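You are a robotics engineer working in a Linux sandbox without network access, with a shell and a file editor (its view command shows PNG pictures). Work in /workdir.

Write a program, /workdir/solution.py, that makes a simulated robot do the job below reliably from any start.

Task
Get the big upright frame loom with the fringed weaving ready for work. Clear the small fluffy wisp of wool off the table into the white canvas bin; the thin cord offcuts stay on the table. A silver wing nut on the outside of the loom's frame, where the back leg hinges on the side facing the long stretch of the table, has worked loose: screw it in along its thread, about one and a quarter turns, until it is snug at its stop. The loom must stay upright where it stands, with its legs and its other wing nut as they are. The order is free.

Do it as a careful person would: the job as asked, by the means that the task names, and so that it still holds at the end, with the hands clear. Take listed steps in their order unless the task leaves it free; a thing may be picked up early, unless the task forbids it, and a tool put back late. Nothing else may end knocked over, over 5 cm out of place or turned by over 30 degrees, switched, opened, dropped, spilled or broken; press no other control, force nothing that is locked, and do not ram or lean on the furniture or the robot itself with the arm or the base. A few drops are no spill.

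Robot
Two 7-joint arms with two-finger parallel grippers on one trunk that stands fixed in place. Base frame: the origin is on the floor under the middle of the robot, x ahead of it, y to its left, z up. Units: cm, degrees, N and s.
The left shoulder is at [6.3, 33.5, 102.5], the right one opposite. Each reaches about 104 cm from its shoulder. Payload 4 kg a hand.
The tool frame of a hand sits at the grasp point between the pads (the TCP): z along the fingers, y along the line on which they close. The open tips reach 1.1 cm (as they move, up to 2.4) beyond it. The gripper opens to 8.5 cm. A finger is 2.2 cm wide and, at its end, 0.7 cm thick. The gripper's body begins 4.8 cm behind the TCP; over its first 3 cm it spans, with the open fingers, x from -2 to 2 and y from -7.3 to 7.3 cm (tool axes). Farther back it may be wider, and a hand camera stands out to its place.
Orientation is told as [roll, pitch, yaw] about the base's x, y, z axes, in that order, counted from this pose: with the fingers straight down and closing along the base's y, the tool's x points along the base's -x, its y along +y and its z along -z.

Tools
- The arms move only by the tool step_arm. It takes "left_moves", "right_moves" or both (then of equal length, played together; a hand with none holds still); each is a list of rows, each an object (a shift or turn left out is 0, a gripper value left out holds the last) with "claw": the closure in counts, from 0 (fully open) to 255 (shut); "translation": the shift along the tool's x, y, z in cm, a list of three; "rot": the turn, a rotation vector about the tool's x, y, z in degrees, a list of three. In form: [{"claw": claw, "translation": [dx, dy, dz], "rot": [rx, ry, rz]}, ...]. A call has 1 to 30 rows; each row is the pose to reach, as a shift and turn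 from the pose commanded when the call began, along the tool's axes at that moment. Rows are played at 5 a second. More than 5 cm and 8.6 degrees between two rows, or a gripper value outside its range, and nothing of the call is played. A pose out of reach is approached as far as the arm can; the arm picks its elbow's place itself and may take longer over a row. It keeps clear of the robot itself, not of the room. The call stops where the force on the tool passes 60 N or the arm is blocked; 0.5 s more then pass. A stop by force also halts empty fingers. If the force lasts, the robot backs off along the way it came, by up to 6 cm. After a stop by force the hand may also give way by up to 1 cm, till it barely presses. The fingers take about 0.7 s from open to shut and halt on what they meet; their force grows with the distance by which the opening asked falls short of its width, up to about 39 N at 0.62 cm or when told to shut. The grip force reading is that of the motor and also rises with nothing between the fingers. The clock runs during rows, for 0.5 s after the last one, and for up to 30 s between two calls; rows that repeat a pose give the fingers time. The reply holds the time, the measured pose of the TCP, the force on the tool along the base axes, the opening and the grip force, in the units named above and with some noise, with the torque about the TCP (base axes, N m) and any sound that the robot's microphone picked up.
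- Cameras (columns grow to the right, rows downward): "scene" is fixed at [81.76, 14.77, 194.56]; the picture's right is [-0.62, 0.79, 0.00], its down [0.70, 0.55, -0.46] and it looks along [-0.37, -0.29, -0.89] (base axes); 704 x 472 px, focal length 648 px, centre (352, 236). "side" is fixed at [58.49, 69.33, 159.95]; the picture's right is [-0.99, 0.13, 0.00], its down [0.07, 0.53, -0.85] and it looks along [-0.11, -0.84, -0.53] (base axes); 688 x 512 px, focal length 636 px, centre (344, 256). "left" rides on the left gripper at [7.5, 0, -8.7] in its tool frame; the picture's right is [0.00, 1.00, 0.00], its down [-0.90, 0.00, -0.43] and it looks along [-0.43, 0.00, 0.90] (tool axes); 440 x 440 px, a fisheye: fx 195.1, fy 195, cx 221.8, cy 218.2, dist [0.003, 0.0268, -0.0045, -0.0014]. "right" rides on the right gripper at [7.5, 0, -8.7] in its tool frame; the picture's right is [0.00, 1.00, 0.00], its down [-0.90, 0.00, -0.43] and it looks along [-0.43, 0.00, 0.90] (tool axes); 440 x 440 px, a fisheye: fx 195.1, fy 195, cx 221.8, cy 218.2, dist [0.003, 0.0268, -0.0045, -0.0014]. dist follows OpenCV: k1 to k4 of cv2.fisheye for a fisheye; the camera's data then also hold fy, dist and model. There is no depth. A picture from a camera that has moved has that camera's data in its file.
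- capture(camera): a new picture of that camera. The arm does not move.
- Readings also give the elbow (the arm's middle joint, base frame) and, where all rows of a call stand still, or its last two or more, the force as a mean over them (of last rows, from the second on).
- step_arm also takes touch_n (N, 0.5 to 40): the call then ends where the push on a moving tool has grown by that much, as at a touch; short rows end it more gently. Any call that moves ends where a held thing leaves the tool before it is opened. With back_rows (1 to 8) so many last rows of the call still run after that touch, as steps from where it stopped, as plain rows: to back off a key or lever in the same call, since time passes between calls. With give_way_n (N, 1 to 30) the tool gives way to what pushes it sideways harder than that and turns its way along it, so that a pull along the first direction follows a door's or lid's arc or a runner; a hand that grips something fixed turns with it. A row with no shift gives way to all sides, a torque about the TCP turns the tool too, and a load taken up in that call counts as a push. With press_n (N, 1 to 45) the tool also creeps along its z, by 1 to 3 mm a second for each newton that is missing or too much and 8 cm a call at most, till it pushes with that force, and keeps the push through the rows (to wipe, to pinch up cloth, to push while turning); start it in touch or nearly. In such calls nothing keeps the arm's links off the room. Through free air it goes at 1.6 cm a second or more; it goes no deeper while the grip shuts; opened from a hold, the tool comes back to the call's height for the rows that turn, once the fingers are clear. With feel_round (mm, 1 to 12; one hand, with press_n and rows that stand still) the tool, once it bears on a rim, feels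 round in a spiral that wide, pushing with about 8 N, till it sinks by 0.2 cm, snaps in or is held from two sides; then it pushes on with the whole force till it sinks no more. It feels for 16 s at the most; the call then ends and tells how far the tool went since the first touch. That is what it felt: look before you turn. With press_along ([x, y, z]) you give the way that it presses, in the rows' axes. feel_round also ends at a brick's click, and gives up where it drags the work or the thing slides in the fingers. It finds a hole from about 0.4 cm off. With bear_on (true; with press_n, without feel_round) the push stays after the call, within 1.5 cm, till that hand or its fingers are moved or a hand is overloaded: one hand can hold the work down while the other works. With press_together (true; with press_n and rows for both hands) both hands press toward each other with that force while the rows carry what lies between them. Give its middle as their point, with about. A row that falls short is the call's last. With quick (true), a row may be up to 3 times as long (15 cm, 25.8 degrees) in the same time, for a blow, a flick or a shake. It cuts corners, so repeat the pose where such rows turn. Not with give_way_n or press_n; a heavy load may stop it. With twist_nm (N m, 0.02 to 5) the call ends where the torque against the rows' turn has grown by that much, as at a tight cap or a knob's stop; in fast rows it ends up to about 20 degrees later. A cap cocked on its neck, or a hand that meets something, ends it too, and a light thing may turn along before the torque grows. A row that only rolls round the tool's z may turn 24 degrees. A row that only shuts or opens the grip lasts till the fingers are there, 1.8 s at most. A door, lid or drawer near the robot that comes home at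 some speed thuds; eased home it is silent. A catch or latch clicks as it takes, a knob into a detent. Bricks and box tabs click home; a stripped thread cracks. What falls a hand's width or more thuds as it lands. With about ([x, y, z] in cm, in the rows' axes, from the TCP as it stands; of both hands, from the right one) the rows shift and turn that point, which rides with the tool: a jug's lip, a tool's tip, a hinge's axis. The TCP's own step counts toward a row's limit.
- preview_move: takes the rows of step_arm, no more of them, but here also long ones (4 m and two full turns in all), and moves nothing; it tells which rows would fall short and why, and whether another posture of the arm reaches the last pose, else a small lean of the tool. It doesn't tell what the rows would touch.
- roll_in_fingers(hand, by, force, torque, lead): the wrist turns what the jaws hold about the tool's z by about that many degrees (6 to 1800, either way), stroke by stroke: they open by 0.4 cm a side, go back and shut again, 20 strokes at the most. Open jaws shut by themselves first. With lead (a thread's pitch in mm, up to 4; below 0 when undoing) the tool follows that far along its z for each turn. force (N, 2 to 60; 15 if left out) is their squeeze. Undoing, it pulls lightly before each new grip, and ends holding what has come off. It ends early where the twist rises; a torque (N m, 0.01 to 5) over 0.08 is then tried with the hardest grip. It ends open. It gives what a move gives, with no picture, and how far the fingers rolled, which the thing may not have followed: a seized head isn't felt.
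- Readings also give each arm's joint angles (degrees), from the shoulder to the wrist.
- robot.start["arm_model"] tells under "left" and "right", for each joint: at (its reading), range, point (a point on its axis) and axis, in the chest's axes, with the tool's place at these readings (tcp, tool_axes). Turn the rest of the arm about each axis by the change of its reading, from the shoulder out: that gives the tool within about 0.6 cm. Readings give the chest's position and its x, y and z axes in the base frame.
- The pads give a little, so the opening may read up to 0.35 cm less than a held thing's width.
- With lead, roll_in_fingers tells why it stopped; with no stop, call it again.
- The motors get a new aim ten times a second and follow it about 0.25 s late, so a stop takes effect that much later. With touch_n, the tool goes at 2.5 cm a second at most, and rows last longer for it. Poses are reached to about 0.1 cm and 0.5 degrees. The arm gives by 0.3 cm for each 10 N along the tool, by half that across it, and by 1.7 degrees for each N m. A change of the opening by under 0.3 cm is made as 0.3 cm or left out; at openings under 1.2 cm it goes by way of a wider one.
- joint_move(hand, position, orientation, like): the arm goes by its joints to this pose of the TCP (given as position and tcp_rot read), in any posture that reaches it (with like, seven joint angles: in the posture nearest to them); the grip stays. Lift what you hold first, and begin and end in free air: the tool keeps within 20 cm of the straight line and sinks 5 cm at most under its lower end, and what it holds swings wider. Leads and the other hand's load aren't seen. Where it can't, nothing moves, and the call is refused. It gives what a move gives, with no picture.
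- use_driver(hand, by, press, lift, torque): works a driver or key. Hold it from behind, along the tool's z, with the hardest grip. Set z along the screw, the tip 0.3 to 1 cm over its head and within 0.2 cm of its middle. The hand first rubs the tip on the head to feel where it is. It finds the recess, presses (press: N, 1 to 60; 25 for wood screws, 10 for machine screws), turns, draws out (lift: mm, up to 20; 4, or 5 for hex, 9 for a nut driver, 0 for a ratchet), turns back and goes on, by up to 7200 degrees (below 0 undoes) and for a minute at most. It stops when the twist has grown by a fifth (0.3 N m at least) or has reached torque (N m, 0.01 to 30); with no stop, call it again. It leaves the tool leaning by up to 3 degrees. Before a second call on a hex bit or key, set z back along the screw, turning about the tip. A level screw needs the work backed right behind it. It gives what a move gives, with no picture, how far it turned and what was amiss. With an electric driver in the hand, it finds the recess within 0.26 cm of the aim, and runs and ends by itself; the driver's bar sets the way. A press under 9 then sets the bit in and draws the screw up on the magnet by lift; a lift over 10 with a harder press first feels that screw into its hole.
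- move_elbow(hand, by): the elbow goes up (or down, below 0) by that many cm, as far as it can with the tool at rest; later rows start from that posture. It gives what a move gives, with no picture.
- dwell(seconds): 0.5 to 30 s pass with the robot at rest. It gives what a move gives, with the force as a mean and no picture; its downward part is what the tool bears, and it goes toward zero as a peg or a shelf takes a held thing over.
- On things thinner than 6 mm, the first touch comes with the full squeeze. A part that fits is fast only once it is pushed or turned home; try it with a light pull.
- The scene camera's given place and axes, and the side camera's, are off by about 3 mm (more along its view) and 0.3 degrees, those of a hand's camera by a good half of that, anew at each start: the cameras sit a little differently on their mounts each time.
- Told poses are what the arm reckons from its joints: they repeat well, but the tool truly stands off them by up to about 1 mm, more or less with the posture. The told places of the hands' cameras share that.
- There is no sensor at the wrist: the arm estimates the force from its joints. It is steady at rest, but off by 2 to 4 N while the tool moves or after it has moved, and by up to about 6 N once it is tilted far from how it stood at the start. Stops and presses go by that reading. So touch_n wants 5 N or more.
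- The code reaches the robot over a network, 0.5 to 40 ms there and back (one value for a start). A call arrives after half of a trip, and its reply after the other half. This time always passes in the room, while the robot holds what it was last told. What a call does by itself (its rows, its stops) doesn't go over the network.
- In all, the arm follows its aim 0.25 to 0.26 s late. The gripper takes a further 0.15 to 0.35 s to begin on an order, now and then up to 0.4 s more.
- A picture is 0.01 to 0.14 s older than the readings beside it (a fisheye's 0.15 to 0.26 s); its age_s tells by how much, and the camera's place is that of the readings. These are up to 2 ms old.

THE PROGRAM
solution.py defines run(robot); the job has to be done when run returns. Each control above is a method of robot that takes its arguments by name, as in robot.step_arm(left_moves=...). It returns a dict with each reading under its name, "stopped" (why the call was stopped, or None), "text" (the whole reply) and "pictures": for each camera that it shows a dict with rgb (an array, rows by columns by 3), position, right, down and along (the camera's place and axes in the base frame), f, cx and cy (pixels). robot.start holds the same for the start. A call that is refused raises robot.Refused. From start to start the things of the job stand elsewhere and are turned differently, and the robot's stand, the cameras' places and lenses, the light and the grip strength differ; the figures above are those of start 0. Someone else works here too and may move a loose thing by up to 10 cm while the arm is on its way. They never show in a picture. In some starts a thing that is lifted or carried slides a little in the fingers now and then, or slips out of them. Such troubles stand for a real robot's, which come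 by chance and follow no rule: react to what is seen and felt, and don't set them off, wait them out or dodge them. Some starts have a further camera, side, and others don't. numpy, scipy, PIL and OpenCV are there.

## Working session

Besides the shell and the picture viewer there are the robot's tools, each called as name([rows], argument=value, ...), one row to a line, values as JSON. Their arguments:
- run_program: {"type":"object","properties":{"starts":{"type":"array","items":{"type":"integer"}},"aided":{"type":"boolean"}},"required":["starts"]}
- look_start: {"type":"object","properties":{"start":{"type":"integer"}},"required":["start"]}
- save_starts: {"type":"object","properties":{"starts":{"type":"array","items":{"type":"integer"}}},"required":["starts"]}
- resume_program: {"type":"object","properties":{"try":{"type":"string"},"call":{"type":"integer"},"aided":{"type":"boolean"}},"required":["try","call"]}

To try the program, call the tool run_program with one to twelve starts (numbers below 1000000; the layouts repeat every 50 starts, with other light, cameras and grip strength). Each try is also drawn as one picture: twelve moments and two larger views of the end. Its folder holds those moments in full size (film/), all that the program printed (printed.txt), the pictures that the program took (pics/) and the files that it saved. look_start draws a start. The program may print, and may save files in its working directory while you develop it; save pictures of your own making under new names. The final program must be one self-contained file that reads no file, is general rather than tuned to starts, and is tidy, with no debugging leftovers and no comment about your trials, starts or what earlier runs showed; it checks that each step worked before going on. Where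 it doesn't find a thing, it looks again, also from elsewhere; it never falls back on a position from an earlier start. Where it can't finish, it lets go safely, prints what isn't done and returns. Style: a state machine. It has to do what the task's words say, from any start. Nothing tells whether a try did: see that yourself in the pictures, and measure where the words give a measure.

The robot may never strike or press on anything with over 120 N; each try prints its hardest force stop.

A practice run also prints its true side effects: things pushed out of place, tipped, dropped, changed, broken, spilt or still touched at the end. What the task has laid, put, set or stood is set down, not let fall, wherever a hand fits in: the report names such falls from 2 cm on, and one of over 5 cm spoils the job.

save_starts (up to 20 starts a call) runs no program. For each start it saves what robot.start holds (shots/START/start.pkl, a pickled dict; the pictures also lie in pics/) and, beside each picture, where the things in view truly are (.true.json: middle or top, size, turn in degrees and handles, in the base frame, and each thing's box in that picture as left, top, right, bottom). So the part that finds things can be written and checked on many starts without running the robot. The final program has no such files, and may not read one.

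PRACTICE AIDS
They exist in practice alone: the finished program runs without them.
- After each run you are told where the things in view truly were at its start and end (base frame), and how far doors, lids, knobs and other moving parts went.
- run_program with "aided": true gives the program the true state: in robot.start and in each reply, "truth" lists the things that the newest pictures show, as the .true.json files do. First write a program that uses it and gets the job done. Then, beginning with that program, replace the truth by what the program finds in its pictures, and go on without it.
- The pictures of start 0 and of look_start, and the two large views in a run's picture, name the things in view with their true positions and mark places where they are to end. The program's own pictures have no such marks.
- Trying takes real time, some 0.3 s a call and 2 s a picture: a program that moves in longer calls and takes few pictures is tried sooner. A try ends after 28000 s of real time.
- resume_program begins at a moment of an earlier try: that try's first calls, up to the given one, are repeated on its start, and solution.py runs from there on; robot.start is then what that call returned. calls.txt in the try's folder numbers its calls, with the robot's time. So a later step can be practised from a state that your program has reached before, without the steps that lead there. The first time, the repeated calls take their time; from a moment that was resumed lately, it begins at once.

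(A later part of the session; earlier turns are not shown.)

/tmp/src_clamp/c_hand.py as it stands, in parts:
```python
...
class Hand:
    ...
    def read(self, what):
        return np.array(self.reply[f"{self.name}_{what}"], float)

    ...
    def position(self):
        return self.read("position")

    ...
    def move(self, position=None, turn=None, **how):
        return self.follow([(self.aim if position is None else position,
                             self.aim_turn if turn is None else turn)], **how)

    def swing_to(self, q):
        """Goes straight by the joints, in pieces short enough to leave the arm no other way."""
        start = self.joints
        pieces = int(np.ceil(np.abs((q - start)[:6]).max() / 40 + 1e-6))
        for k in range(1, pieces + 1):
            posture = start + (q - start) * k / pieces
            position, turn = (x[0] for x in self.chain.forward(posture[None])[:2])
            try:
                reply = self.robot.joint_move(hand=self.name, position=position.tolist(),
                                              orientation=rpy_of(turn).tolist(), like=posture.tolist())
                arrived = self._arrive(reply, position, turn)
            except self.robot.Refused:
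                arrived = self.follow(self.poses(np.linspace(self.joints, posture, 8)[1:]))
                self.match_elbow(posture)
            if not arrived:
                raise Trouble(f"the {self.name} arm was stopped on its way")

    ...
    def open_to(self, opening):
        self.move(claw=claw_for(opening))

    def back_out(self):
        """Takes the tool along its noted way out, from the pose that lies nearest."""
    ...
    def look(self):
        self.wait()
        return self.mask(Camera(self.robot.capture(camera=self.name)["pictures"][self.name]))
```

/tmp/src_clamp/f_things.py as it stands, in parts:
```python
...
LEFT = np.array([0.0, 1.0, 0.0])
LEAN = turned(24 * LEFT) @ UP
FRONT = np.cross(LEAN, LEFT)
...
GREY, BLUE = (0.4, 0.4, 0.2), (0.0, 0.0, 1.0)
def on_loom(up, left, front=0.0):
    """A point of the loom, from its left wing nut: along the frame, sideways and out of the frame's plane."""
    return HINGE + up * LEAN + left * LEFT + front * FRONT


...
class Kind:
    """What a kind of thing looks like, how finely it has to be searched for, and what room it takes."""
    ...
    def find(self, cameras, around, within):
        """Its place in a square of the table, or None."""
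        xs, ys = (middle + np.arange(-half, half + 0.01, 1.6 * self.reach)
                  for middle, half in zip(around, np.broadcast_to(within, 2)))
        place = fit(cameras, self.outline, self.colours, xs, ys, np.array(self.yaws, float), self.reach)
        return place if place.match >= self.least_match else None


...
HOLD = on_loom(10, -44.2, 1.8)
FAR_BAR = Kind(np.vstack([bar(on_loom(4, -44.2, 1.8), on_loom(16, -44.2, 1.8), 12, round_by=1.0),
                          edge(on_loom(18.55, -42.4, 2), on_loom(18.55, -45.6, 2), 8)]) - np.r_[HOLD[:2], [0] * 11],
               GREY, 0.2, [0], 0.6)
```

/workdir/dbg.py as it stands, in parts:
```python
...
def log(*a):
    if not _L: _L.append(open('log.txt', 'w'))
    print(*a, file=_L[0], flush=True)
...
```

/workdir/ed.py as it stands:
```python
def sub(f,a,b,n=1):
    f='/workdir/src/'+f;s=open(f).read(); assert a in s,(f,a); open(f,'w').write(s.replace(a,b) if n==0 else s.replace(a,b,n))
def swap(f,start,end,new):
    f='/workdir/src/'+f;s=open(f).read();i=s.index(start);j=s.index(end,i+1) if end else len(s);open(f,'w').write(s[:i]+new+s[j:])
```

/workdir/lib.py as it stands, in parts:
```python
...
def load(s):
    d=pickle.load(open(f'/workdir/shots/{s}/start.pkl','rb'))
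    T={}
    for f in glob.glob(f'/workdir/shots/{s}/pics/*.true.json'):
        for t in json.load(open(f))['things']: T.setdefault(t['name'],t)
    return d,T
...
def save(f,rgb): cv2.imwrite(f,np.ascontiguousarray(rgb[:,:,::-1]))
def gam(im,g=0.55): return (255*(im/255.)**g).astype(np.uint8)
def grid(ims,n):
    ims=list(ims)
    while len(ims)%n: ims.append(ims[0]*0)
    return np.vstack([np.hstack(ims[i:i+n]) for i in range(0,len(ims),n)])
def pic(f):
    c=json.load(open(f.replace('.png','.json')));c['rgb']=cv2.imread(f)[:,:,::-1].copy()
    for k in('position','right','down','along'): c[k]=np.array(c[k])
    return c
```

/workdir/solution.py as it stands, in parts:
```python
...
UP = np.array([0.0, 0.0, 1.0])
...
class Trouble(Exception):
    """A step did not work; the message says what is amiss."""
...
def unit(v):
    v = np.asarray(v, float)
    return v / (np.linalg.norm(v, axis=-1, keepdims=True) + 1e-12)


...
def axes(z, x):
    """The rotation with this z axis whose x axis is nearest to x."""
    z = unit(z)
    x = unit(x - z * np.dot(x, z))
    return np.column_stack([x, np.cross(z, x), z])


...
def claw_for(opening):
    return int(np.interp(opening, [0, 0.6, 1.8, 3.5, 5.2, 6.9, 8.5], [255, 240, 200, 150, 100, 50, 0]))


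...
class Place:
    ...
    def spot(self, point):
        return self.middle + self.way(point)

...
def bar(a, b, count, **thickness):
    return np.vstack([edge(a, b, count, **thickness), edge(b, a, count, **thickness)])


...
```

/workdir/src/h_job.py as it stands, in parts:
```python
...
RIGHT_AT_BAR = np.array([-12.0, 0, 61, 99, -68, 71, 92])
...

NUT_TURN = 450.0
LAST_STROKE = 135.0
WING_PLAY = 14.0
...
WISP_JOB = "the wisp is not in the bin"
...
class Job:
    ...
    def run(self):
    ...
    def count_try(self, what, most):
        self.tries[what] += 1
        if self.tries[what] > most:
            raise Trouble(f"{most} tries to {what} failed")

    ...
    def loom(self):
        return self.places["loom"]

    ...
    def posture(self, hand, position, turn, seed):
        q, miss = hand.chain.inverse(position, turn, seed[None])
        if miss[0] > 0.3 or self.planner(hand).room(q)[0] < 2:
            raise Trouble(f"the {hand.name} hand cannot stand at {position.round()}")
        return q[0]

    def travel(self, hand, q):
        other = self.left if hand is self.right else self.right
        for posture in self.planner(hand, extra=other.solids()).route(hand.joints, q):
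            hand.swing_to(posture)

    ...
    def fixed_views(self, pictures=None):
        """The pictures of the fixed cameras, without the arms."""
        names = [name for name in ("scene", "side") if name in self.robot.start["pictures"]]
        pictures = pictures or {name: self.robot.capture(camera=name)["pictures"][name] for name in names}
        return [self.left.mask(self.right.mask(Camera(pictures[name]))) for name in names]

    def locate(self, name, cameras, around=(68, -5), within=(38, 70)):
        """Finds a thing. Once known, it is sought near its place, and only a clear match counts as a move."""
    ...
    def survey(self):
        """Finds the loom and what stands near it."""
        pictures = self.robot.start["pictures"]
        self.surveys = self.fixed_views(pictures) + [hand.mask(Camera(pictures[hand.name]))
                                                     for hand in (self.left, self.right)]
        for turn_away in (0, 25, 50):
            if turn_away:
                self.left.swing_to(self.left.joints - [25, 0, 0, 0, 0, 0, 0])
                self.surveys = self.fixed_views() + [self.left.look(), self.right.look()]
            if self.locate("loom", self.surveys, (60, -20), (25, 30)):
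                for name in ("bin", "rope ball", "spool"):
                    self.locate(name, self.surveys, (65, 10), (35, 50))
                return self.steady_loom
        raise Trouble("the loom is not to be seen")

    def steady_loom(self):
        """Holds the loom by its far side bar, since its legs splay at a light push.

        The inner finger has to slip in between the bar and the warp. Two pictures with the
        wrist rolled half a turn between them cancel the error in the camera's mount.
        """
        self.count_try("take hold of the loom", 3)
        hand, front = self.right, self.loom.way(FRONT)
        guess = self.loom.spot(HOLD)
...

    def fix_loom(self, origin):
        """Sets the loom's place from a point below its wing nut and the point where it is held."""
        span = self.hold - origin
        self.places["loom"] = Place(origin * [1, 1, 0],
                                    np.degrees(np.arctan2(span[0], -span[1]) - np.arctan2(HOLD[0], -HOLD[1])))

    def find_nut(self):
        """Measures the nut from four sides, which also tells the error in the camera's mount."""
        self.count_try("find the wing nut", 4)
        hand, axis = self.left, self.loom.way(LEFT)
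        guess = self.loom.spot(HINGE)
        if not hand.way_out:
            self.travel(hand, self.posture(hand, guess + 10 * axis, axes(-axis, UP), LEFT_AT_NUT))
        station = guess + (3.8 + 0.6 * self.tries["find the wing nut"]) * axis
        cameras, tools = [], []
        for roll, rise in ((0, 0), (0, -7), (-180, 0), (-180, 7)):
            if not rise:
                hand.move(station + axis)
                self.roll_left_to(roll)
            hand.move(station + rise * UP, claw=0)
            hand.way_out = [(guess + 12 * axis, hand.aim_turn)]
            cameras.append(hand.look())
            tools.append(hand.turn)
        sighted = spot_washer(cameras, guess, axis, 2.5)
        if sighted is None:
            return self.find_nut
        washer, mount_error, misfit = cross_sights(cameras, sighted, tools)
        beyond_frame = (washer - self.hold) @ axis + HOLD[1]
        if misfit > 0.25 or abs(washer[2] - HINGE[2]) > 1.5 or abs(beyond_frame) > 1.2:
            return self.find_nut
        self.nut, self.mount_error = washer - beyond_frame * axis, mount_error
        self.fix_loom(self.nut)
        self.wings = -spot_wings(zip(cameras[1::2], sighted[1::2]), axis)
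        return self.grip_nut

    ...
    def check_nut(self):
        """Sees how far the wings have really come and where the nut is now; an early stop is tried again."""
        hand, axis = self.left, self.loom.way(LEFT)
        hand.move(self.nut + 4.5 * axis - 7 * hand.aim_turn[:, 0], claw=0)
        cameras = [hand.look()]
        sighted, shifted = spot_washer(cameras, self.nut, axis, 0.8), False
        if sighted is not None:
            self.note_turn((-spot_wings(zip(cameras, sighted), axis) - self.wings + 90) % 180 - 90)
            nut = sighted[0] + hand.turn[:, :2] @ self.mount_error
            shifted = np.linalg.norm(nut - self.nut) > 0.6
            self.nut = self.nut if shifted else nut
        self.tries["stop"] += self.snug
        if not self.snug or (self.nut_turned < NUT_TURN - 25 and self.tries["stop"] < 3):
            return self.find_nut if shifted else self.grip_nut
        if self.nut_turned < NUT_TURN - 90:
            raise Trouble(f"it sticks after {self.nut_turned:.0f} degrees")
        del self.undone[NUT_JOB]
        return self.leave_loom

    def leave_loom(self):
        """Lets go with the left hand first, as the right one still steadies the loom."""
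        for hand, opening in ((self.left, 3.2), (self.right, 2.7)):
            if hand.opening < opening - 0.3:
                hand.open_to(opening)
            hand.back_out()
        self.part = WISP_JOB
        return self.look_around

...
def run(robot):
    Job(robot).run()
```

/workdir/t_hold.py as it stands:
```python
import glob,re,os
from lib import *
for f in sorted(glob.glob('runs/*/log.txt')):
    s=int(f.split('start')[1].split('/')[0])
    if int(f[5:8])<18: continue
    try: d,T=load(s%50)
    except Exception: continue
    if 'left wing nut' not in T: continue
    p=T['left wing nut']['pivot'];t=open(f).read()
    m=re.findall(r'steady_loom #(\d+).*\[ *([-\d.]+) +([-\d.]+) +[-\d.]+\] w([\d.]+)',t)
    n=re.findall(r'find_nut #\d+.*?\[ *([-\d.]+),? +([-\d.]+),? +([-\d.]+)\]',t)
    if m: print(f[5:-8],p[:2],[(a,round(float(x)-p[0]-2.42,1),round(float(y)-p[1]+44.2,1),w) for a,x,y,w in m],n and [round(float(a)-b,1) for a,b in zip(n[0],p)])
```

```bash
cd /workdir; ls runs | tail -12; ls runs/039_start23 runs/039_start23/pics | head -60; cat lib.py | head -60; cat ed.py; cat runs/039_start23/log.txt | cut -c1-200 | head -40
```

```text
035_start5
036_start5
037_start5
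038_start13
038_start6
039_start13
039_start23
039_start5
039_start6
040_start23
041_start23
042_start23
runs/039_start23:
calls.txt
film
film.png
log.txt
pics
printed.txt
solution.py

runs/039_start23/pics:
000_left.json
000_left.png
000_right.json
000_right.png
000_scene.json
000_scene.png
000_side.json
000_side.png
008_right.json
008_right.png
012_right.json
012_right.png
030_right.json
030_right.png
034_right.json
034_right.png
047_right.json
047_right.png
051_right.json
051_right.png
058_left.json
058_left.png
062_left.json
062_left.png
066_scene.json
066_scene.png
067_side.json
067_side.png
079_right.json
079_right.png
080_scene.json
080_scene.png
081_side.json
081_side.png
099_right.json
099_right.png
100_scene.json
100_scene.png
101_side.json
101_side.png
110_right.json
110_right.png
124_right.json
124_right.png
125_scene.json
125_scene.png
126_side.json
126_side.png
139_right.json
139_right.png
import pickle,json,glob,numpy as np,cv2
def load(s):
    d=pickle.load(open(f'/workdir/shots/{s}/start.pkl','rb'))
    T={}
    for f in glob.glob(f'/workdir/shots/{s}/pics/*.true.json'):
        for t in json.load(open(f))['things']: T.setdefault(t['name'],t)
    return d,T
def project(c,P):
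    P=np.asarray(P,float); d=P-np.asarray(c['position'])
    x=d@np.asarray(c['right']);y=d@np.asarray(c['down']);z=d@np.asarray(c['along'])
    if c.get('model')=='fisheye':
        r=np.hypot(x,y)+1e-9; th=np.arctan2(r,z);k=c['dist'];t2=th*th
        td=th*(1+t2*(k[0]+t2*(k[1]+t2*(k[2]+t2*k[3]))))
        return np.stack([c['cx']+c['f']*td*x/r,c['cy']+c['fy']*td*y/r],-1)
    return np.stack([c['cx']+c['f']*x/z,c['cy']+c['f']*y/z],-1)
def ray(c,uv):
    uv=np.asarray(uv,float)
    a=(uv[...,0]-c['cx'])/c['f'];b=(uv[...,1]-c['cy'])/c.get('fy',c['f'])
    if c.get('model')=='fisheye':
        td=np.hypot(a,b)+1e-12;th=td.copy();k=c['dist']
        for _ in range(12):
            t2=th*th; th=td/(1+t2*(k[0]+t2*(k[1]+t2*(k[2]+t2*k[3]))))
        s=np.sin(th)/td; a,b,z=a*s,b*s,np.cos(th)
    else: z=np.ones_like(a)
    v=a[...,None]*np.asarray(c['right'])+b[...,None]*np.asarray(c['down'])+z[...,None]*np.asarray(c['along'])
    return v/np.linalg.norm(v,axis=-1,keepdims=True)
def ortho(c,o,u,v,nu,nv):
    i,j=np.meshgrid(np.arange(nu),np.arange(nv))
    P=np.asarray(o,float)+i[...,None]*np.asarray(u,float)+j[...,None]*np.asarray(v,float)
    m=project(c,P).astype(np.float32)
    return cv2.remap(c['rgb'],m[...,0],m[...,1],cv2.INTER_CUBIC)
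def save(f,rgb): cv2.imwrite(f,np.ascontiguousarray(rgb[:,:,::-1]))
def gam(im,g=0.55): return (255*(im/255.)**g).astype(np.uint8)
def grid(ims,n):
    ims=list(ims)
    while len(ims)%n: ims.append(ims[0]*0)
    return np.vstack([np.hstack(ims[i:i+n]) for i in range(0,len(ims),n)])
def pic(f):
    c=json.load(open(f.replace('.png','.json')));c['rgb']=cv2.imread(f)[:,:,::-1].copy()
    for k in('position','right','down','along'): c[k]=np.array(c[k])
    return c
def sub(f,a,b,n=1):
    f='/workdir/src/'+f;s=open(f).read(); assert a in s,(f,a); open(f,'w').write(s.replace(a,b) if n==0 else s.replace(a,b,n))
def swap(f,start,end,new):
    f='/workdir/src/'+f;s=open(f).read();i=s.index(start);j=s.index(end,i+1) if end else len(s);open(f,'w').write(s[:i]+new+s[j:])
survey #0 t0 cpu2 loom[ 60.7 -19.1]0 m0.68 bin[56.2 12.7]0 m0.65 rope b[88.5 -8.9]0 m0.74 spool[47.5 -7.3]0 m0.68
   ~ 12 right loom leg [52.3] F [-1.5  0.3 -0.9] [1.3 1.5 1.9] T [-0.7 -2.3 -0.4]
   ~ 12 frame loom [ 57.6 -42.6 102.4] F [-1.5  0.3 -0.9] [1.3 1.5 1.9] T [-0.7 -2.3 -0.4]
steady_loom #15 t32 cpu3 [ 63.8 -63.4 122.7] w2.69
steady_loom #27 t61 cpu5 [ 63.8 -63.4 122.7] w8.51
steady_loom #40 t90 cpu4 [ 63.8 -63.4 122.7] w8.51
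   TROUBLE 3 tries to take hold of the loom failed
steady_loom #40 t90 cpu0 [ 63.8 -63.4 122.7] w8.51
leave_loom #40 t90 cpu0 
   ~ 42 left loom leg [52.3] F [-2.7  0.7  0.8] [ 0.2 -0.3  2.1] T [ 2.  -4.7  1.4]
look_around #52 t114 cpu4 loom[ 60.7 -19.1]1 m0.00 bin[56.2 12.7]0 m0.65 rope b[88.5 -8.9]0 m0.74 spool[47.5 -7.3]0 m0.68 round [90.7 22.3]0 m0.71 square[ 90.2 -58.7]-3 m0.80
find_wisp #64 t142 cpu8 [101.1 -10.4] 27 m0.93 lit6 true [100.1, -11.2, 76.1] -147.0 0
choose_reach #64 t142 cpu32 w4.8 push_ball room [1.1 0.9 1.1 1.7 2.7 4.2]
reach_in #71 t191 cpu0 
push_ball #72 t195 cpu0  ball [83.6 -3.9] true [84.1, -4.8, 80.7] -85.0 0
withdraw #73 t197 cpu0 
find_wisp #80 t209 cpu1 [ 99.9 -11. ] 32 m0.97 lit2 ball [83.9 -4.7] true [84.1, -4.8, 80.7] -85.0 0 true [100.1, -11.2, 76.1] -147.0 0
choose_reach #80 t209 cpu4 w6.5 grip_wisp room [0.6 1.1 1.5 2.2 3.3 4.6]
reach_in #89 t229 cpu3 
grip_wisp #95 t237 cpu0 at [ 95.8 -12.7  89.4] w2.21 true [98.1, -13.3, 88.1] -164.0 12
carry_wisp #102 t247 cpu3 at [ 55.2  13.2 107.3] w2.21 true [56.5, 13.0, 105.0] -171.0 27
   ! 104 step_arm stopped in row 6 (right hand): the force on the tool changed by as much as was asked; the commanded pose now l
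   ! 106 step_arm stopped in row 5 (right hand): the force on the tool changed by as much as was asked; the commanded pose now l
set_down #109 t260 cpu0 at [ 55.3  13.1 107.4] w6.05 true [55.7, 13.4, 90.2] -178.0 0
check_wisp #110 t262 cpu0  true [55.7, 13.4, 90.2] -178.0 0
find_wisp #125 t280 cpu3  ball [83.9 -4.7] true [84.1, -4.8, 80.7] -85.0 0 true [55.7, 13.4, 90.2] -178.0 0
return_ball #131 t285 cpu8  ball [83.9 -4.7] true [84.1, -4.8, 80.7] -85.0 0
reach_in #138 t306 cpu0 
push_ball #139 t310 cpu0  ball [88.5 -8.9] true [88.6, -9.0, 80.7] -86.0 0
withdraw #140 t312 cpu0 
return_ball #147 t318 cpu0  ball [88.6 -8.9] true [88.6, -9.0, 80.7] -86.0 0
finish #149 t320 cpu0 
```

```bash
cd /workdir; python3 -c "
from lib import *
ims=[cv2.resize(pic('runs/039_start23/pics/%s_right.png'%n)['rgb'],None,fx=1.3,fy=1.3,interpolation=cv2.INTER_CUBIC) for n in ('008','012','030','034')]
save('/tmp/a.png',grid([gam(i,0.8) for i in ims],2))"; OMP_NUM_THREADS=1 python3 t_hold.py | tail -40
```

```text
021_start0 [56.4, -24.3] [('14', -0.1, -0.1, '1.87')] [-0.1, -0.2, 0.1]
022_start1 [51.4, -19.3] [('13', -0.1, 0.0, '1.89')] [-0.3, 0.0, 0.0]
022_start2 [56.4, -19.3] [('13', -0.7, 0.0, '1.88')] [-0.1, 0.2, 0.0]
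022_start3 [56.4, -19.3] [('13', -0.0, 0.0, '1.87')] [-0.6, 1.3, 1.6]
022_start4 [61.4, -14.3] [('13', -0.1, -0.1, '1.88')] [-0.2, -0.1, 0.1]
022_start6 [61.4, -19.3] [('13', -0.0, 0.0, '1.88')] [0.0, -0.3, 0.1]
022_start8 [61.4, -19.3] [('13', -0.3, 0.1, '1.88')] [-0.2, -0.1, 0.1]
024_start10 [56.4, -14.3] [('13', 0.5, -0.1, '1.93')] [-0.1, -0.4, 0.1]
024_start2 [56.4, -19.3] [('13', -0.6, 0.0, '1.88')] [-0.1, 0.2, 0.0]
024_start3 [56.4, -19.3] [('13', -0.0, 0.0, '1.87')] [-0.1, 0.3, 0.0]
024_start8 [61.4, -19.3] [('13', -0.3, 0.0, '1.88')] [-0.2, -0.1, 0.1]
024_start9 [56.4, -19.3] [('13', -0.0, 0.0, '1.88')] [-0.2, -0.3, 0.0]
025_start12 [56.4, -14.3] [('13', 0.1, 0.0, '1.89')] [-0.2, 0.0, 0.1]
025_start22 [56.4, -14.3] [('13', -0.2, 0.0, '1.87')] [-0.2, 0.0, 0.0]
025_start26 [56.4, -19.3] [('14', 0.7, -0.1, '1.92')] [-0.1, -0.1, 0.1]
025_start30 [56.4, -14.3] [('13', -0.3, 0.0, '1.89')] [-0.2, 0.0, 0.1]
025_start32 [61.4, -14.3] [('13', 0.5, 0.0, '1.92')] [0.0, -0.1, 0.1]
027_start19 [61.4, -14.3] [('13', -0.1, -0.2, '1.88')] [-0.1, -0.2, 0.1]
027_start21 [56.4, -24.3] [('13', -0.0, 0.0, '1.89')] [-0.1, 0.0, -0.1]
027_start23 [61.4, -19.3] [('13', -0.1, 0.1, '1.92')] [0.2, 0.1, 0.0]
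027_start5 [56.4, -19.3] [('13', -1.6, 0.0, '1.92')] [0.0, 0.1, 0.1]
028_start5 [56.4, -19.3] [('13', -1.6, 0.0, '1.92')] [0.0, 0.1, 0.1]
038_start13 [51.4, -14.3] [('13', 0.2, -0.1, '1.89')] [-0.2, -0.1, 0.0]
038_start6 [61.4, -19.3] [('13', -0.0, 0.0, '1.88')] [0.0, 0.0, 0.1]
039_start13 [51.4, -14.3] [('13', -0.0, -0.1, '1.89')] [-0.2, -0.1, 0.0]
039_start23 [61.4, -19.3] [('15', -0.0, 0.1, '2.69'), ('27', -0.0, 0.1, '8.51'), ('40', -0.0, 0.1, '8.51'), ('40', -0.0, 0.1, '8.51')] []
039_start5 [56.4, -19.3] [('13', -1.6, 0.1, '1.92')] [0.0, 0.1, 0.1]
039_start6 [61.4, -19.3] [('13', -0.0, 0.0, '1.92')] [-0.0, -0.1, 0.0]
```

View /tmp/a.png

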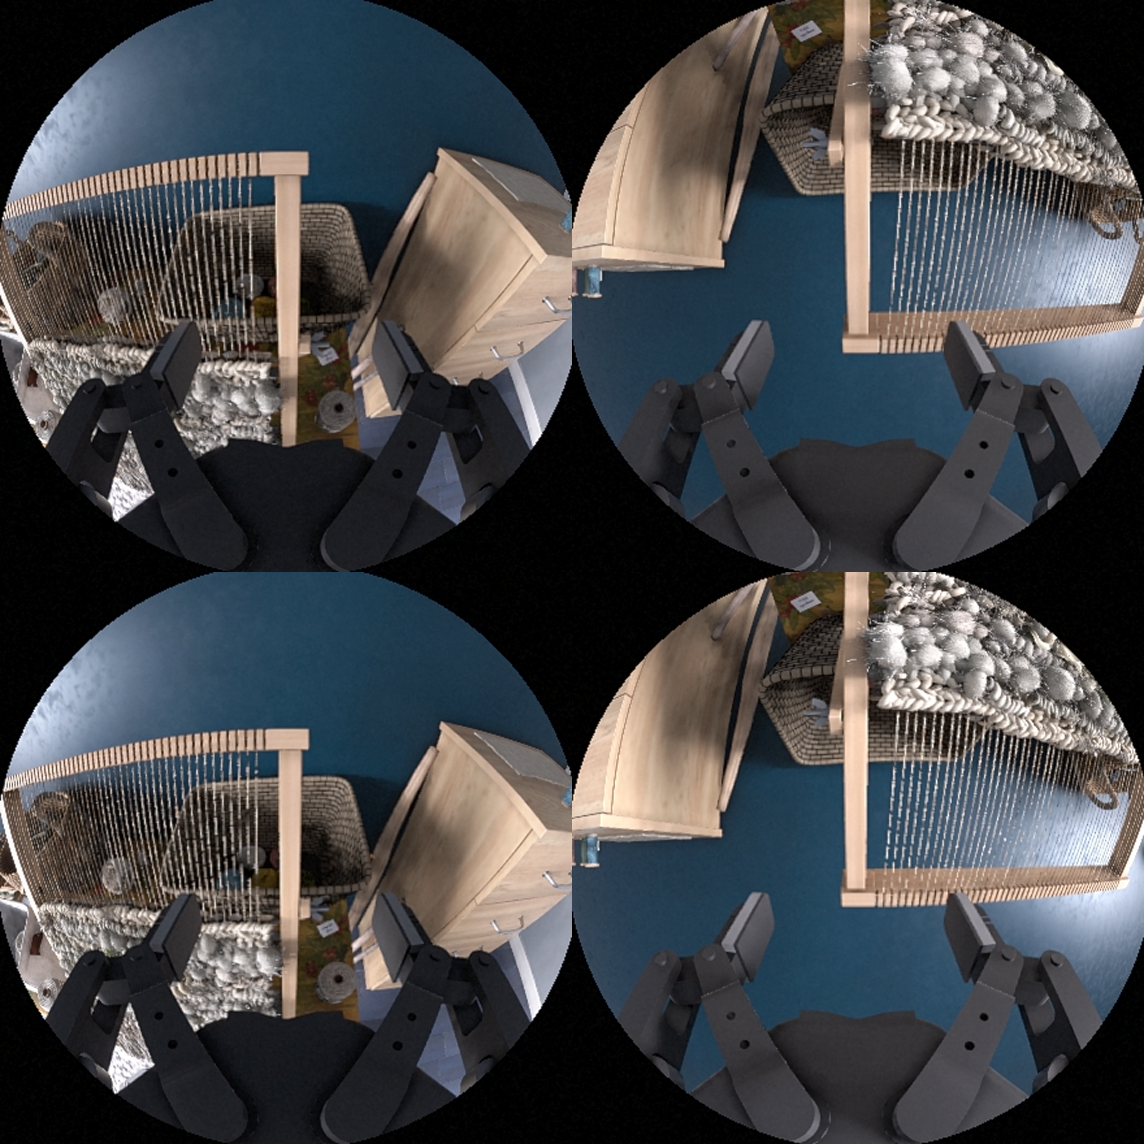

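```bash
cd /workdir; diff <(cat src/[a-h]_*.py dbg.py) runs/042_start23/solution.py | head -90; ls runs/04[012]_start23/pics | head -60; cat runs/042_start23/log.txt | cut -c1-160 | tail -30
```

```text
1409,1458d1408
< # ======== debug harness
< import time as _t, traceback as _tb
< np.set_printoptions(precision=1, suppress=True, linewidth=200)
< _L = []; NUTLOG = 1
< def log(*a):
<     if not _L: _L.append(open('log.txt', 'w'))
<     print(*a, file=_L[0], flush=True)
< class _Spy:
<     def __init__(s, robot):
<         s.r, s.start, s.Refused, s.truth, s.t, s.n = robot, robot.start, robot.Refused, {}, 0, 0
<         s.last = {}; s.note(robot.start); s.j = 0
<     def note(s, r):
<         s.t = r.get('time', s.t)
<         for t in r.get('truth') or []:
<             s.truth[t['name']] = t
<             if t['name'] in ('left loom leg', 'right loom leg', 'frame loom'):
<                 v = np.r_[t['now']] if 'now' in t else np.r_[t['centre']]
<                 o = s.last.setdefault(t['name'], v)
<                 if np.abs(v - o).max() > 0.25: log('   ~', s.n + 1, t['name'], v, 'F', np.array(r.get('left_wrist_force', 0)), np.array(r.get('right_wrist_force', 0)), 'T', np.array(r.get('left_wrist_torque', 0)) * 10); s.last[t['name']] = v
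<     def __getattr__(s, k):
<         def f(**a):
<             try: r = getattr(s.r, k)(**a)
<             except s.Refused as e: log('   REFUSED', k, e, np.array(a.get('position', 0)), np.array(a.get('like', 0)), 'from', s.j); raise
<             s.note(r); s.n += 1; s.j = r.get('right_joint angles') or getattr(s, 'j', 0)
<             if NUTLOG and k == 'step_arm' and 'left_moves' in a and r['left_width'] < 2.0: n = s.truth.get('left wing nut', {}); log('     .', s.n, '%.0f' % a['left_moves'][-1]['rot'][2], n.get('now'), n.get('pivot'), s.truth.get('left loom leg', {}).get('now'), r['left_width'], r['left_grasp_force'], r['left_wrist_torque'][1], r['left_position'])
<             if r.get('stopped'): log('   !', s.n, k, r['stopped'][:110])
<             for w in ('thud', 'click', 'crack'):
<                 if w in r.get('text', ''): log('   sound', s.n, w)
<             return r
<         return f
< def _wrap(job, spy, name):
<     f = getattr(job, name)
<     def g():
<         t = _t.process_time()
<         try: return f()
<         except Trouble as e: log('   TROUBLE', e); raise
<         except Exception: log(_tb.format_exc()); raise
<         finally:
<             T = spy.truth; x = ''
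<             if name in ('survey', 'look_around'): x = ' '.join('%s%s%.0f m%.2f' % (k[:6], p.middle[:2], p.yaw, p.match) for k, p in job.places.items())
<             if name == 'steady_loom': x = '%s w%.2f' % (job.hold, job.right.opening)
<             if name in ('find_nut', 'turn_nut', 'check_nut'): x = '%s wg %.0f turned %.0f true %s %s' % (job.nut.round(2).tolist() if name != 'turn_nut' and job.nut is not None else '', job.wings or 0, job.nut_turned, T.get('left wing nut', {}).get('now'), T.get('left wing nut', {}).get('pivot'))
<             if name == 'grip_nut': x = 'w%.2f so %.2f at %s' % (job.left.opening, job.stand_off, job.left.position)
<             if name == 'find_wisp' and job.wisp: x = '%s %.0f m%.2f lit%d' % (job.wisp.middle[:2], job.wisp.yaw, job.wisp.match, len(job.wisp.litter))
<             if name in ('push_ball', 'return_ball', 'find_wisp') and BALL_JOB in job.undone or name == 'return_ball' and job.ball_home: b = T.get('ball of cotton rope', {}); x += ' ball %s true %s %s %s' % (job.places['rope ball'].middle[:2], b.get('centre'), b.get('yaw'), b.get('tilt'))
<             if name == 'choose_reach' and job.plan: x = 'w%.1f %s room %s' % (job.plan.opening, job.then.__name__, job.planner(job.right).room(job.plan.way_in[::-1][:6], job.plan.opening))
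<             if name in ('grip_wisp', 'carry_wisp', 'set_down'): x = 'at %s w%.2f' % (job.right.position, job.right.opening)
<             if 'wisp of wool' in T and name.split('_')[-1] in ('wisp', 'down'): w = T['wisp of wool']; x += ' true %s %s %s' % (w['centre'], w['yaw'], w['tilt'])
<             log('%s #%d t%.0f cpu%.0f' % (name, spy.n, spy.t, _t.process_time() - t), x)
<     g.__name__ = name; setattr(job, name, g)
1460,1463c1410,1427
<     spy = _Spy(robot); job = Job(spy)
<     for n in 'survey steady_loom find_nut grip_nut turn_nut check_nut leave_loom look_around find_wisp choose_reach reach_in push_ball return_ball withdraw drag_wisp grip_wisp carry_wisp set_down check_wisp finish'.split():
<         if hasattr(job, n): _wrap(job, spy, n)
<     job.run()
---
>     h = Hand(robot, 'right')
>     def state():
>         T = {t['name']: t for t in h.reply.get('truth') or []}
>         return T['right loom leg']['now'], np.array(T['right loom leg']['pivot']).tolist()
>     R = axes(-FRONT, LEAN)
>     hold = np.array([61.4, -19.3, 0]) + HOLD
>     h.move(hold + 4 * FRONT, R, claw=claw_for(3.2)); h.wait()
>     for face in (1.25, 1.1, 1.0, 0.9, 1.35, 1.45, 1.55, 1.65):
>         off = face - h.opening / 2
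>         h.move(hold + 3.3 * FRONT + off * LEFT, R, stride=0.4)
>         lags, fs, ys, fix = [], [], [], 0
>         for out in np.arange(3.0, 0.95, -0.15):
>             fix -= 0.5 * (h.position[1] - hold[1] - off)
>             h.move(hold + out * FRONT + (off + fix) * LEFT, R)
>             lags.append((h.position - hold) @ FRONT - out); fs.append(h.read('wrist_force') @ FRONT); ys.append(h.position[1] - hold[1] - off)
>             if lags[-1] - np.median(lags) > 0.17: break
>         print(face, h.opening, 'out %.2f' % out, state(), '\n  lag', *np.round(np.array(lags) * 100).astype(int), '\n  F', *np.round(fs).astype(int), '\n  y', *np.round(np.array(ys) * 100).astype(int))
>         h.move(hold + 3.3 * FRONT + (off + fix) * LEFT, R, stride=0.3)ls: cannot access 'runs/04[012]_start23/pics': No such file or directory
cat: runs/042_start23/log.txt: No such file or directory
```

```bash
cd /workdir; cat runs/042_start23/printed.txt | cut -c1-160; cat runs/039_start23/calls.txt | head -20 | cut -c1-200; grep -n "class Kind" -A18 src/f_things.py | head -30
```

```text
1.25 3.26 out 1.05 (48.0, [61.4, -65.2, 112.8]) 
  lag 2 2 3 6 2 3 0 4 2 6 3 1 -2 4 
  F 1 0 0 1 1 0 1 0 1 0 0 -1 -1 -2 
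  y 3 0 4 -2 -7 3 -2 2 -3 6 2 -2 -6 -4
1.1 3.26 out 1.05 (48.0, [61.4, -65.2, 112.8]) 
  lag -1 0 -2 4 -1 4 0 1 2 3 0 1 1 1 
  F 0 0 0 0 0 0 0 0 0 0 0 0 0 0 
  y 0 3 4 -2 -5 1 0 -2 3 -2 2 -2 2 -3
1.0 3.26 out 1.05 (48.0, [61.4, -65.2, 112.8]) 
  lag 4 0 7 6 -3 4 0 3 5 5 6 0 1 3 
  F -1 0 0 0 0 1 0 -1 -1 -1 -1 -1 1 0 
  y 8 -2 1 -2 2 5 -2 0 -4 4 0 -2 -4 -2
0.9 3.26 out 1.05 (52.9, [62.4, -65.3, 112.1]) 
  lag 0 2 0 -3 4 1 4 2 4 6 2 0 2 2 
  F 0 0 1 0 0 0 0 -1 0 -1 0 0 -1 0 
  y 1 3 -2 1 4 -1 -3 3 -2 1 -1 -5 1 -3
1.35 3.26 out 1.05 (52.9, [62.4, -65.3, 112.1]) 
  lag 3 4 5 -2 2 3 0 1 0 7 9 0 1 -1 
  F 1 0 0 1 0 0 0 -1 0 -1 0 0 0 0 
  y 2 -2 5 2 6 -1 -2 -5 -2 4 -1 -2 2 -4
1.45 3.26 out 1.05 (52.9, [62.4, -65.3, 112.1]) 
  lag 1 -3 0 0 2 -2 2 3 2 4 6 4 2 3 
  F 0 0 1 1 1 0 0 -1 0 0 0 0 0 1 
  y 2 -4 1 -2 2 -1 -3 1 -2 3 -2 5 -3 4
1.55 3.26 out 1.05 (52.9, [62.4, -65.3, 112.1]) 
  lag -3 1 5 2 -1 2 -1 3 2 1 1 -4 7 4 
  F 0 0 0 0 -1 0 0 0 1 0 0 -1 0 0 
  y 5 -1 5 0 -6 1 0 7 1 -1 1 0 1 -2
1.65 3.26 out 1.05 (52.9, [62.4, -65.3, 112.1]) 
  lag 1 1 0 1 5 3 2 1 4 2 1 1 4 2 
  F 1 0 0 0 0 0 0 -1 0 0 1 0 1 0 
  y 5 -1 -4 2 -3 5 3 -1 2 -1 -2 0 5 1
1 6.8 s joint_move
2 8.6 s joint_move
3 11.2 s joint_move
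4 11.9 s step_arm
5 13.0 s dwell
6 13.0 s capture
7 20.2 s step_arm
8 21.3 s dwell
9 21.3 s capture
10 24.3 s step_arm
11 25.9 s step_arm
12 28.3 s step_arm
13 29.6 s step_arm
14 30.7 s step_arm
15 32.4 s step_arm
16 39.1 s joint_move
17 41.4 s joint_move
18 43.1 s joint_move
19 44.9 s joint_move
20 46.9 s joint_move
36:class Kind:
37-    """What a kind of thing looks like, how finely it has to be searched for, and what room it takes."""
38-    outline: np.ndarray
39-    colours: tuple
40-    reach: float
41-    yaws: tuple
42-    least_match: float
43-    solids: callable = None
44-
45-    def find(self, cameras, around, within):
46-        """Its place in a square of the table, or None."""
47-        xs, ys = (middle + np.arange(-half, half + 0.01, 1.6 * self.reach)
48-                  for middle, half in zip(around, np.broadcast_to(within, 2)))
49-        place = fit(cameras, self.outline, self.colours, xs, ys, np.array(self.yaws, float), self.reach)
50-        return place if place.match >= self.least_match else None
51-
52-
53-KINDS = {
54-    "loom": Kind(np.vstack([
```

```bash
cd /workdir; cat > /tmp/e.py <<'EOF'
from ed import *
swap('h_job.py', '    def steady_loom(self):', '    def fix_loom(self, origin):', '''    def find_bar(self):
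        """Measures the loom's far side bar from two sides.

        It is done again with the wrist rolled half a turn, which cancels the error in the camera's mount.
        """
        self.count_try("take hold of the loom", 4)
        hand, front, guess = self.right, self.loom.way(FRONT), self.loom.spot(HOLD)
        out = 9 + self.tries["take hold of the loom"]
        stands = [guess + self.loom.way(out * FRONT - aside * LEFT) for aside in (0, 9)]
        self.travel(hand, self.posture(hand, stands[0], axes(-front, self.loom.way(LEAN)), RIGHT_AT_BAR))
        found = []
        for roll, order in ((-180, stands), (180, stands[::-1])):
            cameras = [hand.look_from(stand) for stand in order]
            found.append(replace(FAR_BAR, yaws=[self.loom.yaw]).find(cameras, guess[:2], (3.5, 2.5)))
            hand.roll(roll, swing=20)
        if not all(found) or np.any(np.abs(found[0].middle - found[1].middle) > [1.2, 0.9, 1]):
            self.locate("loom", self.fixed_views() + [hand.look(), self.left.look()])
            return self.find_bar
        self.hold = (found[0].middle + found[1].middle) / 2 + HOLD[2] * UP
        self.fix_loom(self.loom.middle)
        return self.steady_loom

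    def steady_loom(self):
        """Holds the loom by that bar, since its legs splay at a light push.

        The inner finger has to creep into the narrow gap between the bar and the warp.
        """
        hand, front = self.right, self.loom.way(FRONT)
        turn = axes(-front, self.loom.way(LEAN))
        hand.move(self.hold + 5 * front, turn, claw=claw_for(BAR_OPENING))
        line = self.hold + (INNER_FINGER - hand.opening / 2) * self.loom.way(LEFT)
        hand.way_out = [(line + 10 * front, turn)]
        hand.move(line + 3.4 * front, stride=0.4)
        hand.creep(-2.4 * front)
        hand.move(claw=255)
        if 1.6 < hand.opening < 2.4:
            return self.find_nut
        self.let_go_of_loom()
        return self.find_bar

    def let_go_of_loom(self):
        if self.right.way_out:
            self.right.open_to(BAR_OPENING)
            self.right.move(self.right.aim + 2 * self.loom.way(FRONT), stride=0.15)
            self.right.back_out()

''')
sub('h_job.py', '                return self.steady_loom\n        raise Trouble("the loom is not', '                return self.find_bar\n        raise Trouble("the loom is not')
swap('h_job.py', '        for hand, opening in ((self.left, 3.2), (self.right, 2.7)):', '        self.part = WISP_JOB', '''        if self.left.opening < 2.9:
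            self.left.open_to(3.2)
        self.left.back_out()
        self.let_go_of_loom()
''')
sub('h_job.py', 'NUT_TURN = 450.0\n', 'BAR_OPENING = 2.5\nINNER_FINGER = 1.22\nNUT_TURN = 450.0\n')
sub('h_job.py', '''            hand.move(station + rise * UP, claw=0)
            hand.way_out = [(guess + 12 * axis, hand.aim_turn)]
            cameras.append(hand.look())
''', '''            hand.way_out = [(guess + 12 * axis, hand.aim_turn)]
            cameras.append(hand.look_from(station + rise * UP))
''')
sub('h_job.py', '''        hand.move(self.nut + 4.5 * axis - 7 * hand.aim_turn[:, 0], claw=0)
        cameras = [hand.look()]
''', '''        cameras = [hand.look_from(self.nut + 4.5 * axis - 7 * hand.aim_turn[:, 0])]
''')
sub('c_hand.py', '''    def swing_to(self, q):''', '''    def creep(self, shift, step=0.15):
        """Goes along a line in short steps, and at each makes up for half of what the tool has strayed from it."""
        start, way, amends = self.aim, unit(shift), 0
        for share in np.linspace(0, 1, int(np.linalg.norm(shift) / step) + 2)[1:]:
            amends -= 0.5 * np.cross(way, np.cross(self.position - start, way))
            self.move(start + share * shift + amends)

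    def swing_to(self, q):''')
sub('c_hand.py', '''["pictures"][self.name]))
''', '''["pictures"][self.name]))

    def look_from(self, position):
        self.move(position, claw=0)
        return self.look()
''')
swap('f_things.py', 'FAR_BAR = Kind(', None, '''FAR_BAR = Kind(bar(on_loom(4, -44.2), on_loom(15, -44.2), 14, square_by=[1.05 * LEFT, 1.8 * FRONT])
               - np.r_[HOLD[:2], [0] * 11], GREY, 0.2, [0], 0.5)
''')
s=open('dbg.py').read()
s=s.replace("'survey steady_loom","'survey find_bar steady_loom")
s=s.replace("            if name == 'steady_loom': x = '%s w%.2f' % (job.hold, job.right.opening)","""            if name == 'steady_loom': x = '%s w%.2f at %s leg %s' % (job.hold, job.right.opening, job.right.position.round(2).tolist(), T.get('right loom leg', {}).get('now'))
            if name == 'find_bar' and job.hold is not None: x = 'err %s' % (job.hold - HOLD - [0, 45.8, 0] - np.array(T.get('right loom leg', {}).get('pivot', [0, 0, 0])) * [1, 1, 0]).round(2).tolist()""")
s=s.replace("    job.run()","""    if STOP: setattr(job, STOP, lambda: (job.let_go_of_loom(), log('end leg', spy.truth.get('right loom leg', {}).get('now')))[1])
    job.run()""")
s=s.replace("NUTLOG = 1","NUTLOG = 0; STOP = None")
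open('dbg.py','w').write(s)
open('build.sh','w').write('''cd /workdir; cat src/[a-h]_*.py > solution.py; [ "$1" = dbg ] && cat dbg.py >> solution.py; [ -n "$2" ] && echo "STOP = '$2'" >> solution.py; python3 -c "import solution" && wc -l solution.py
''')
EOF
PYTHONPATH=. python3 /tmp/e.py; bash build.sh dbg find_nut; grep -h -A12 '"right loom leg"' shots/23/pics/*.true.json | tr -d ' \n' | cut -c1-400; python3 -c "
from lib import *
d,T=load(23); print(T['left wing nut']['pivot'], T.get('right loom leg'))"
```

```text
1491 solution.py
[61.4, -19.3, 112.8] None
```

run_program(starts=[23,5,76,69,52,60], aided=true)

```text
start 23: the program ran to its end; ended at 53 s after 40 calls; force stops 0; side effects: none; picture: runs/043_start23/film.png
truly, at the start (base frame, cm): wisp of wool middle [100.1, -11.2, 76.1], turned -147.0 degrees; left wing nut middle [61.4, -18.8, 112.8], turned to 450.0 degrees (shut 0.0, open 450.0); frame loom middle [56.8, -42.5, 102.8], turned -90.0 degrees; chunky yarn ball middle [57.2, 5.2, 91.8], turned -90.0 degrees
truly, at the end (base frame, cm): wisp of wool middle [100.1, -11.2, 76.1], turned -147.0 degrees; left wing nut middle [62.8, -18.9, 112.1], turned to 450.0 degrees (shut 0.0, open 450.0); frame loom middle [57.6, -42.5, 102.3], turned -90.0 degrees; right loom leg middle [70.8, -65.3, 94.6], turned to 52.8 degrees (shut 0.0, open 80.0); chunky yarn ball middle [57.2, 5.2, 91.8], turned -90.0 degrees
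truly, parts that move: left wing nut turns from 0 (shut) to 450 (open) degrees: 450 at the start, 450 to 450 on the way, 450 at the end; left loom leg turns from 0 (shut) to 80 (open) degrees: 48 at the start, 48 to 48 on the way, 48 at the end; right loom leg turns from 0 (shut) to 80 (open) degrees: 48 at the start, 48 to 52.8 on the way, 52.8 at the end; right wing nut turns from 0 (shut) to 450 (open) degrees: 120 at the start, 120 to 120 on the way, 120 at the end
Not done: the wing nut is not screwed home (it was not begun).
Not done: the wisp is not in the bin (it was not begun).

start 5: the program ran to its end; ended at 112 s after 83 calls; force stops 0; side effects: none; picture: runs/043_start5/film.png
truly, at the start (base frame, cm): wisp of wool middle [94.2, -9.2, 76.1], turned -120.0 degrees; left wing nut middle [56.4, -18.8, 112.8], turned to 450.0 degrees (shut 0.0, open 450.0); chunky yarn ball middle [52.2, 5.2, 91.8], turned -90.0 degrees; frame loom middle [51.8, -42.5, 102.8], turned -90.0 degrees; left loom leg middle [64.0, -19.9, 95.0], turned to 48.0 degrees (shut 0.0, open 80.0); cotton warp spool middle [42.6, -7.3, 82.5], turned -90.0 degrees; canvas storage bin middle [52.1, 12.8, 86.5], turned -90.0 degrees; cotton fringe cord middle [37.2, -28.1, 80.8]; cotton fringe cord middle [37.0, -26.3, 80.3]; cotton fringe cord middle [36.8, -24.3, 79.8]; cotton fringe cord middle [37.3, -29.0, 81.0]
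truly, at the end (base frame, cm): wisp of wool middle [94.2, -9.2, 76.1], turned -120.0 degrees; left wing nut middle [57.8, -18.9, 112.0], turned to 450.0 degrees (shut 0.0, open 450.0); right wing nut middle [57.3, -66.4, 112.0], turned to 120.0 degrees (shut 0.0, open 450.0); frame loom middle [52.5, -42.6, 102.3], turned -91.0 degrees; right loom leg middle [65.8, -65.4, 94.6], turned to 53.1 degrees (shut 0.0, open 80.0); chunky yarn ball middle [52.2, 5.2, 91.8], turned -90.0 degrees; canvas storage bin middle [52.1, 12.8, 86.5], turned -90.0 degrees
truly, parts that move: left wing nut turns from 0 (shut) to 450 (open) degrees: 450 at the start, 450 to 450 on the way, 450 at the end; left loom leg turns from 0 (shut) to 80 (open) degrees: 48 at the start, 48 to 48 on the way, 48 at the end; right loom leg turns from 0 (shut) to 80 (open) degrees: 48 at the start, 48 to 53.1 on the way, 53.1 at the end; right wing nut turns from 0 (shut) to 450 (open) degrees: 120 at the start, 120 to 120 on the way, 120 at the end
Not done: the wing nut is not screwed home (it was not begun).
Not done: the wisp is not in the bin (it was not begun).

start 76: the program ran to its end; ended at 53 s after 41 calls; force stops 0; side effects: none; picture: runs/043_start76/film.png
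truly, at the start (base frame, cm): wisp of wool middle [71.1, -28.3, 76.1], turned 104.0 degrees; left wing nut middle [56.4, -18.8, 112.8], turned to 450.0 degrees (shut 0.0, open 450.0); frame loom middle [51.8, -42.5, 102.8], turned -90.0 degrees; chunky yarn ball middle [52.2, 5.2, 91.8], turned -90.0 degrees; left loom leg middle [64.0, -19.9, 95.0], turned to 48.0 degrees (shut 0.0, open 80.0); cotton fringe cord middle [37.2, -28.1, 80.8]; cotton fringe cord middle [37.3, -29.0, 81.0]; cotton fringe cord middle [37.0, -26.3, 80.3]; cotton fringe cord middle [36.8, -24.3, 79.8]; cotton fringe cord middle [37.1, -31.1, 80.9]
truly, at the end (base frame, cm): wisp of wool middle [71.1, -28.3, 76.1], turned 104.0 degrees; left wing nut middle [56.3, -18.8, 112.8], turned to 450.0 degrees (shut 0.0, open 450.0); frame loom middle [51.7, -42.5, 102.8], turned -90.0 degrees; right loom leg middle [64.0, -65.2, 95.0], turned to 48.0 degrees (shut 0.0, open 80.0); chunky yarn ball middle [52.2, 5.2, 91.8], turned -90.0 degrees
truly, parts that move: left wing nut turns from 0 (shut) to 450 (open) degrees: 450 at the start, 450 to 450 on the way, 450 at the end; left loom leg turns from 0 (shut) to 80 (open) degrees: 48 at the start, 48 to 48 on the way, 48 at the end; right loom leg turns from 0 (shut) to 80 (open) degrees: 48 at the start, 48 to 48 on the way, 48 at the end; right wing nut turns from 0 (shut) to 450 (open) degrees: 120 at the start, 120 to 120 on the way, 120 at the end
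Not done: the wing nut is not screwed home (it was not begun).
Not done: the wisp is not in the bin (it was not begun).

start 69: the program ran to its end; ended at 50 s after 40 calls; force stops 0; side effects: none; picture: runs/043_start69/film.png
truly, at the start (base frame, cm): wisp of wool middle [78.0, -23.2, 76.1], turned 7.0 degrees; left wing nut middle [61.4, -13.8, 112.8], turned to 450.0 degrees (shut 0.0, open 450.0); frame loom middle [56.8, -37.5, 102.8], turned -90.0 degrees; chunky yarn ball middle [57.2, 10.2, 91.8], turned -90.0 degrees; cotton fringe cord middle [42.3, -24.0, 81.0]; cotton fringe cord middle [42.2, -23.1, 80.8]; cotton fringe cord middle [42.1, -26.1, 80.9]; cotton fringe cord middle [42.0, -21.3, 80.3]
truly, at the end (base frame, cm): wisp of wool middle [78.0, -23.2, 76.1], turned 7.0 degrees; left wing nut middle [61.4, -13.8, 112.8], turned to 450.0 degrees (shut 0.0, open 450.0); right wing nut middle [61.4, -61.2, 112.8], turned to 120.0 degrees (shut 0.0, open 450.0); frame loom middle [56.8, -37.5, 102.8], turned -90.0 degrees; right loom leg middle [69.0, -60.2, 95.0], turned to 48.0 degrees (shut 0.0, open 80.0); chunky yarn ball middle [57.2, 10.2, 91.8], turned -90.0 degrees
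truly, parts that move: left wing nut turns from 0 (shut) to 450 (open) degrees: 450 at the start, 450 to 450 on the way, 450 at the end; left loom leg turns from 0 (shut) to 80 (open) degrees: 48 at the start, 48 to 48 on the way, 48 at the end; right loom leg turns from 0 (shut) to 80 (open) degrees: 48 at the start, 48 to 48 on the way, 48 at the end; right wing nut turns from 0 (shut) to 450 (open) degrees: 120 at the start, 120 to 120 on the way, 120 at the end
Not done: the wing nut is not screwed home (it was not begun).
Not done: the wisp is not in the bin (it was not begun).

start 52: the program ran to its end; ended at 52 s after 40 calls; force stops 0; side effects: none; picture: runs/043_start52/film.png
truly, at the start (base frame, cm): wisp of wool middle [77.8, -23.0, 76.1], turned -5.0 degrees; left wing nut middle [56.4, -18.8, 112.8], turned to 450.0 degrees (shut 0.0, open 450.0); chunky yarn ball middle [52.2, 5.2, 91.8], turned -90.0 degrees; frame loom middle [51.8, -42.5, 102.8], turned -90.0 degrees; canvas storage bin middle [52.1, 12.8, 86.5], turned -90.0 degrees; coil of white roving middle [51.6, 9.8, 82.5], turned -90.0 degrees; left loom leg middle [64.0, -19.9, 95.0], turned to 48.0 degrees (shut 0.0, open 80.0)
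truly, at the end (base frame, cm): wisp of wool middle [77.8, -23.0, 76.1], turned -5.0 degrees; left wing nut middle [57.9, -18.9, 112.0], turned to 450.0 degrees (shut 0.0, open 450.0); frame loom middle [52.5, -42.6, 102.3], turned -91.0 degrees; right loom leg middle [65.8, -65.4, 94.6], turned to 53.3 degrees (shut 0.0, open 80.0); chunky yarn ball middle [52.2, 5.2, 91.8], turned -90.0 degrees; canvas storage bin middle [52.1, 12.8, 86.5], turned -90.0 degrees; coil of white roving middle [51.6, 9.8, 82.5], turned -90.0 degrees
truly, parts that move: left wing nut turns from 0 (shut) to 450 (open) degrees: 450 at the start, 450 to 450 on the way, 450 at the end; left loom leg turns from 0 (shut) to 80 (open) degrees: 48 at the start, 48 to 48 on the way, 48 at the end; right loom leg turns from 0 (shut) to 80 (open) degrees: 48 at the start, 48 to 53.3 on the way, 53.3 at the end; right wing nut turns from 0 (shut) to 450 (open) degrees: 120 at the start, 120 to 120 on the way, 120 at the end
Not done: the wing nut is not screwed home (it was not begun).
Not done: the wisp is not in the bin (it was not begun).

start 60: the program ran to its end; ended at 51 s after 40 calls; force stops 0; side effects: none; picture: runs/043_start60/film.png
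truly, at the start (base frame, cm): wisp of wool middle [81.6, -20.0, 76.1], turned -179.0 degrees; left wing nut middle [56.4, -13.8, 112.8], turned to 450.0 degrees (shut 0.0, open 450.0); frame loom middle [51.8, -37.5, 102.8], turned -90.0 degrees; chunky yarn ball middle [52.2, 10.2, 91.8], turned -90.0 degrees; left loom leg middle [64.0, -14.9, 95.0], turned to 48.0 degrees (shut 0.0, open 80.0); cotton fringe cord middle [37.2, -23.1, 80.8]; cotton fringe cord middle [37.3, -24.0, 81.0]; cotton fringe cord middle [37.0, -21.3, 80.3]; cotton warp spool middle [42.6, -2.3, 82.5], turned -90.0 degrees; cotton fringe cord middle [36.8, -19.3, 79.8]; cotton fringe cord middle [37.1, -26.1, 80.9]
truly, at the end (base frame, cm): wisp of wool middle [81.6, -20.0, 76.1], turned -179.0 degrees; left wing nut middle [56.4, -13.8, 112.8], turned to 450.0 degrees (shut 0.0, open 450.0); frame loom middle [51.8, -37.5, 102.8], turned -90.0 degrees; right loom leg middle [64.0, -60.2, 95.0], turned to 48.0 degrees (shut 0.0, open 80.0); chunky yarn ball middle [52.2, 10.2, 91.8], turned -90.0 degrees
truly, parts that move: left wing nut turns from 0 (shut) to 450 (open) degrees: 450 at the start, 450 to 450 on the way, 450 at the end; left loom leg turns from 0 (shut) to 80 (open) degrees: 48 at the start, 48 to 48 on the way, 48 at the end; right loom leg turns from 0 (shut) to 80 (open) degrees: 48 at the start, 48 to 48 on the way, 48 at the end; right wing nut turns from 0 (shut) to 450 (open) degrees: 120 at the start, 120 to 120 on the way, 120 at the end
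Not done: the wing nut is not screwed home (it was not begun).
Not done: the wisp is not in the bin (it was not begun).
```

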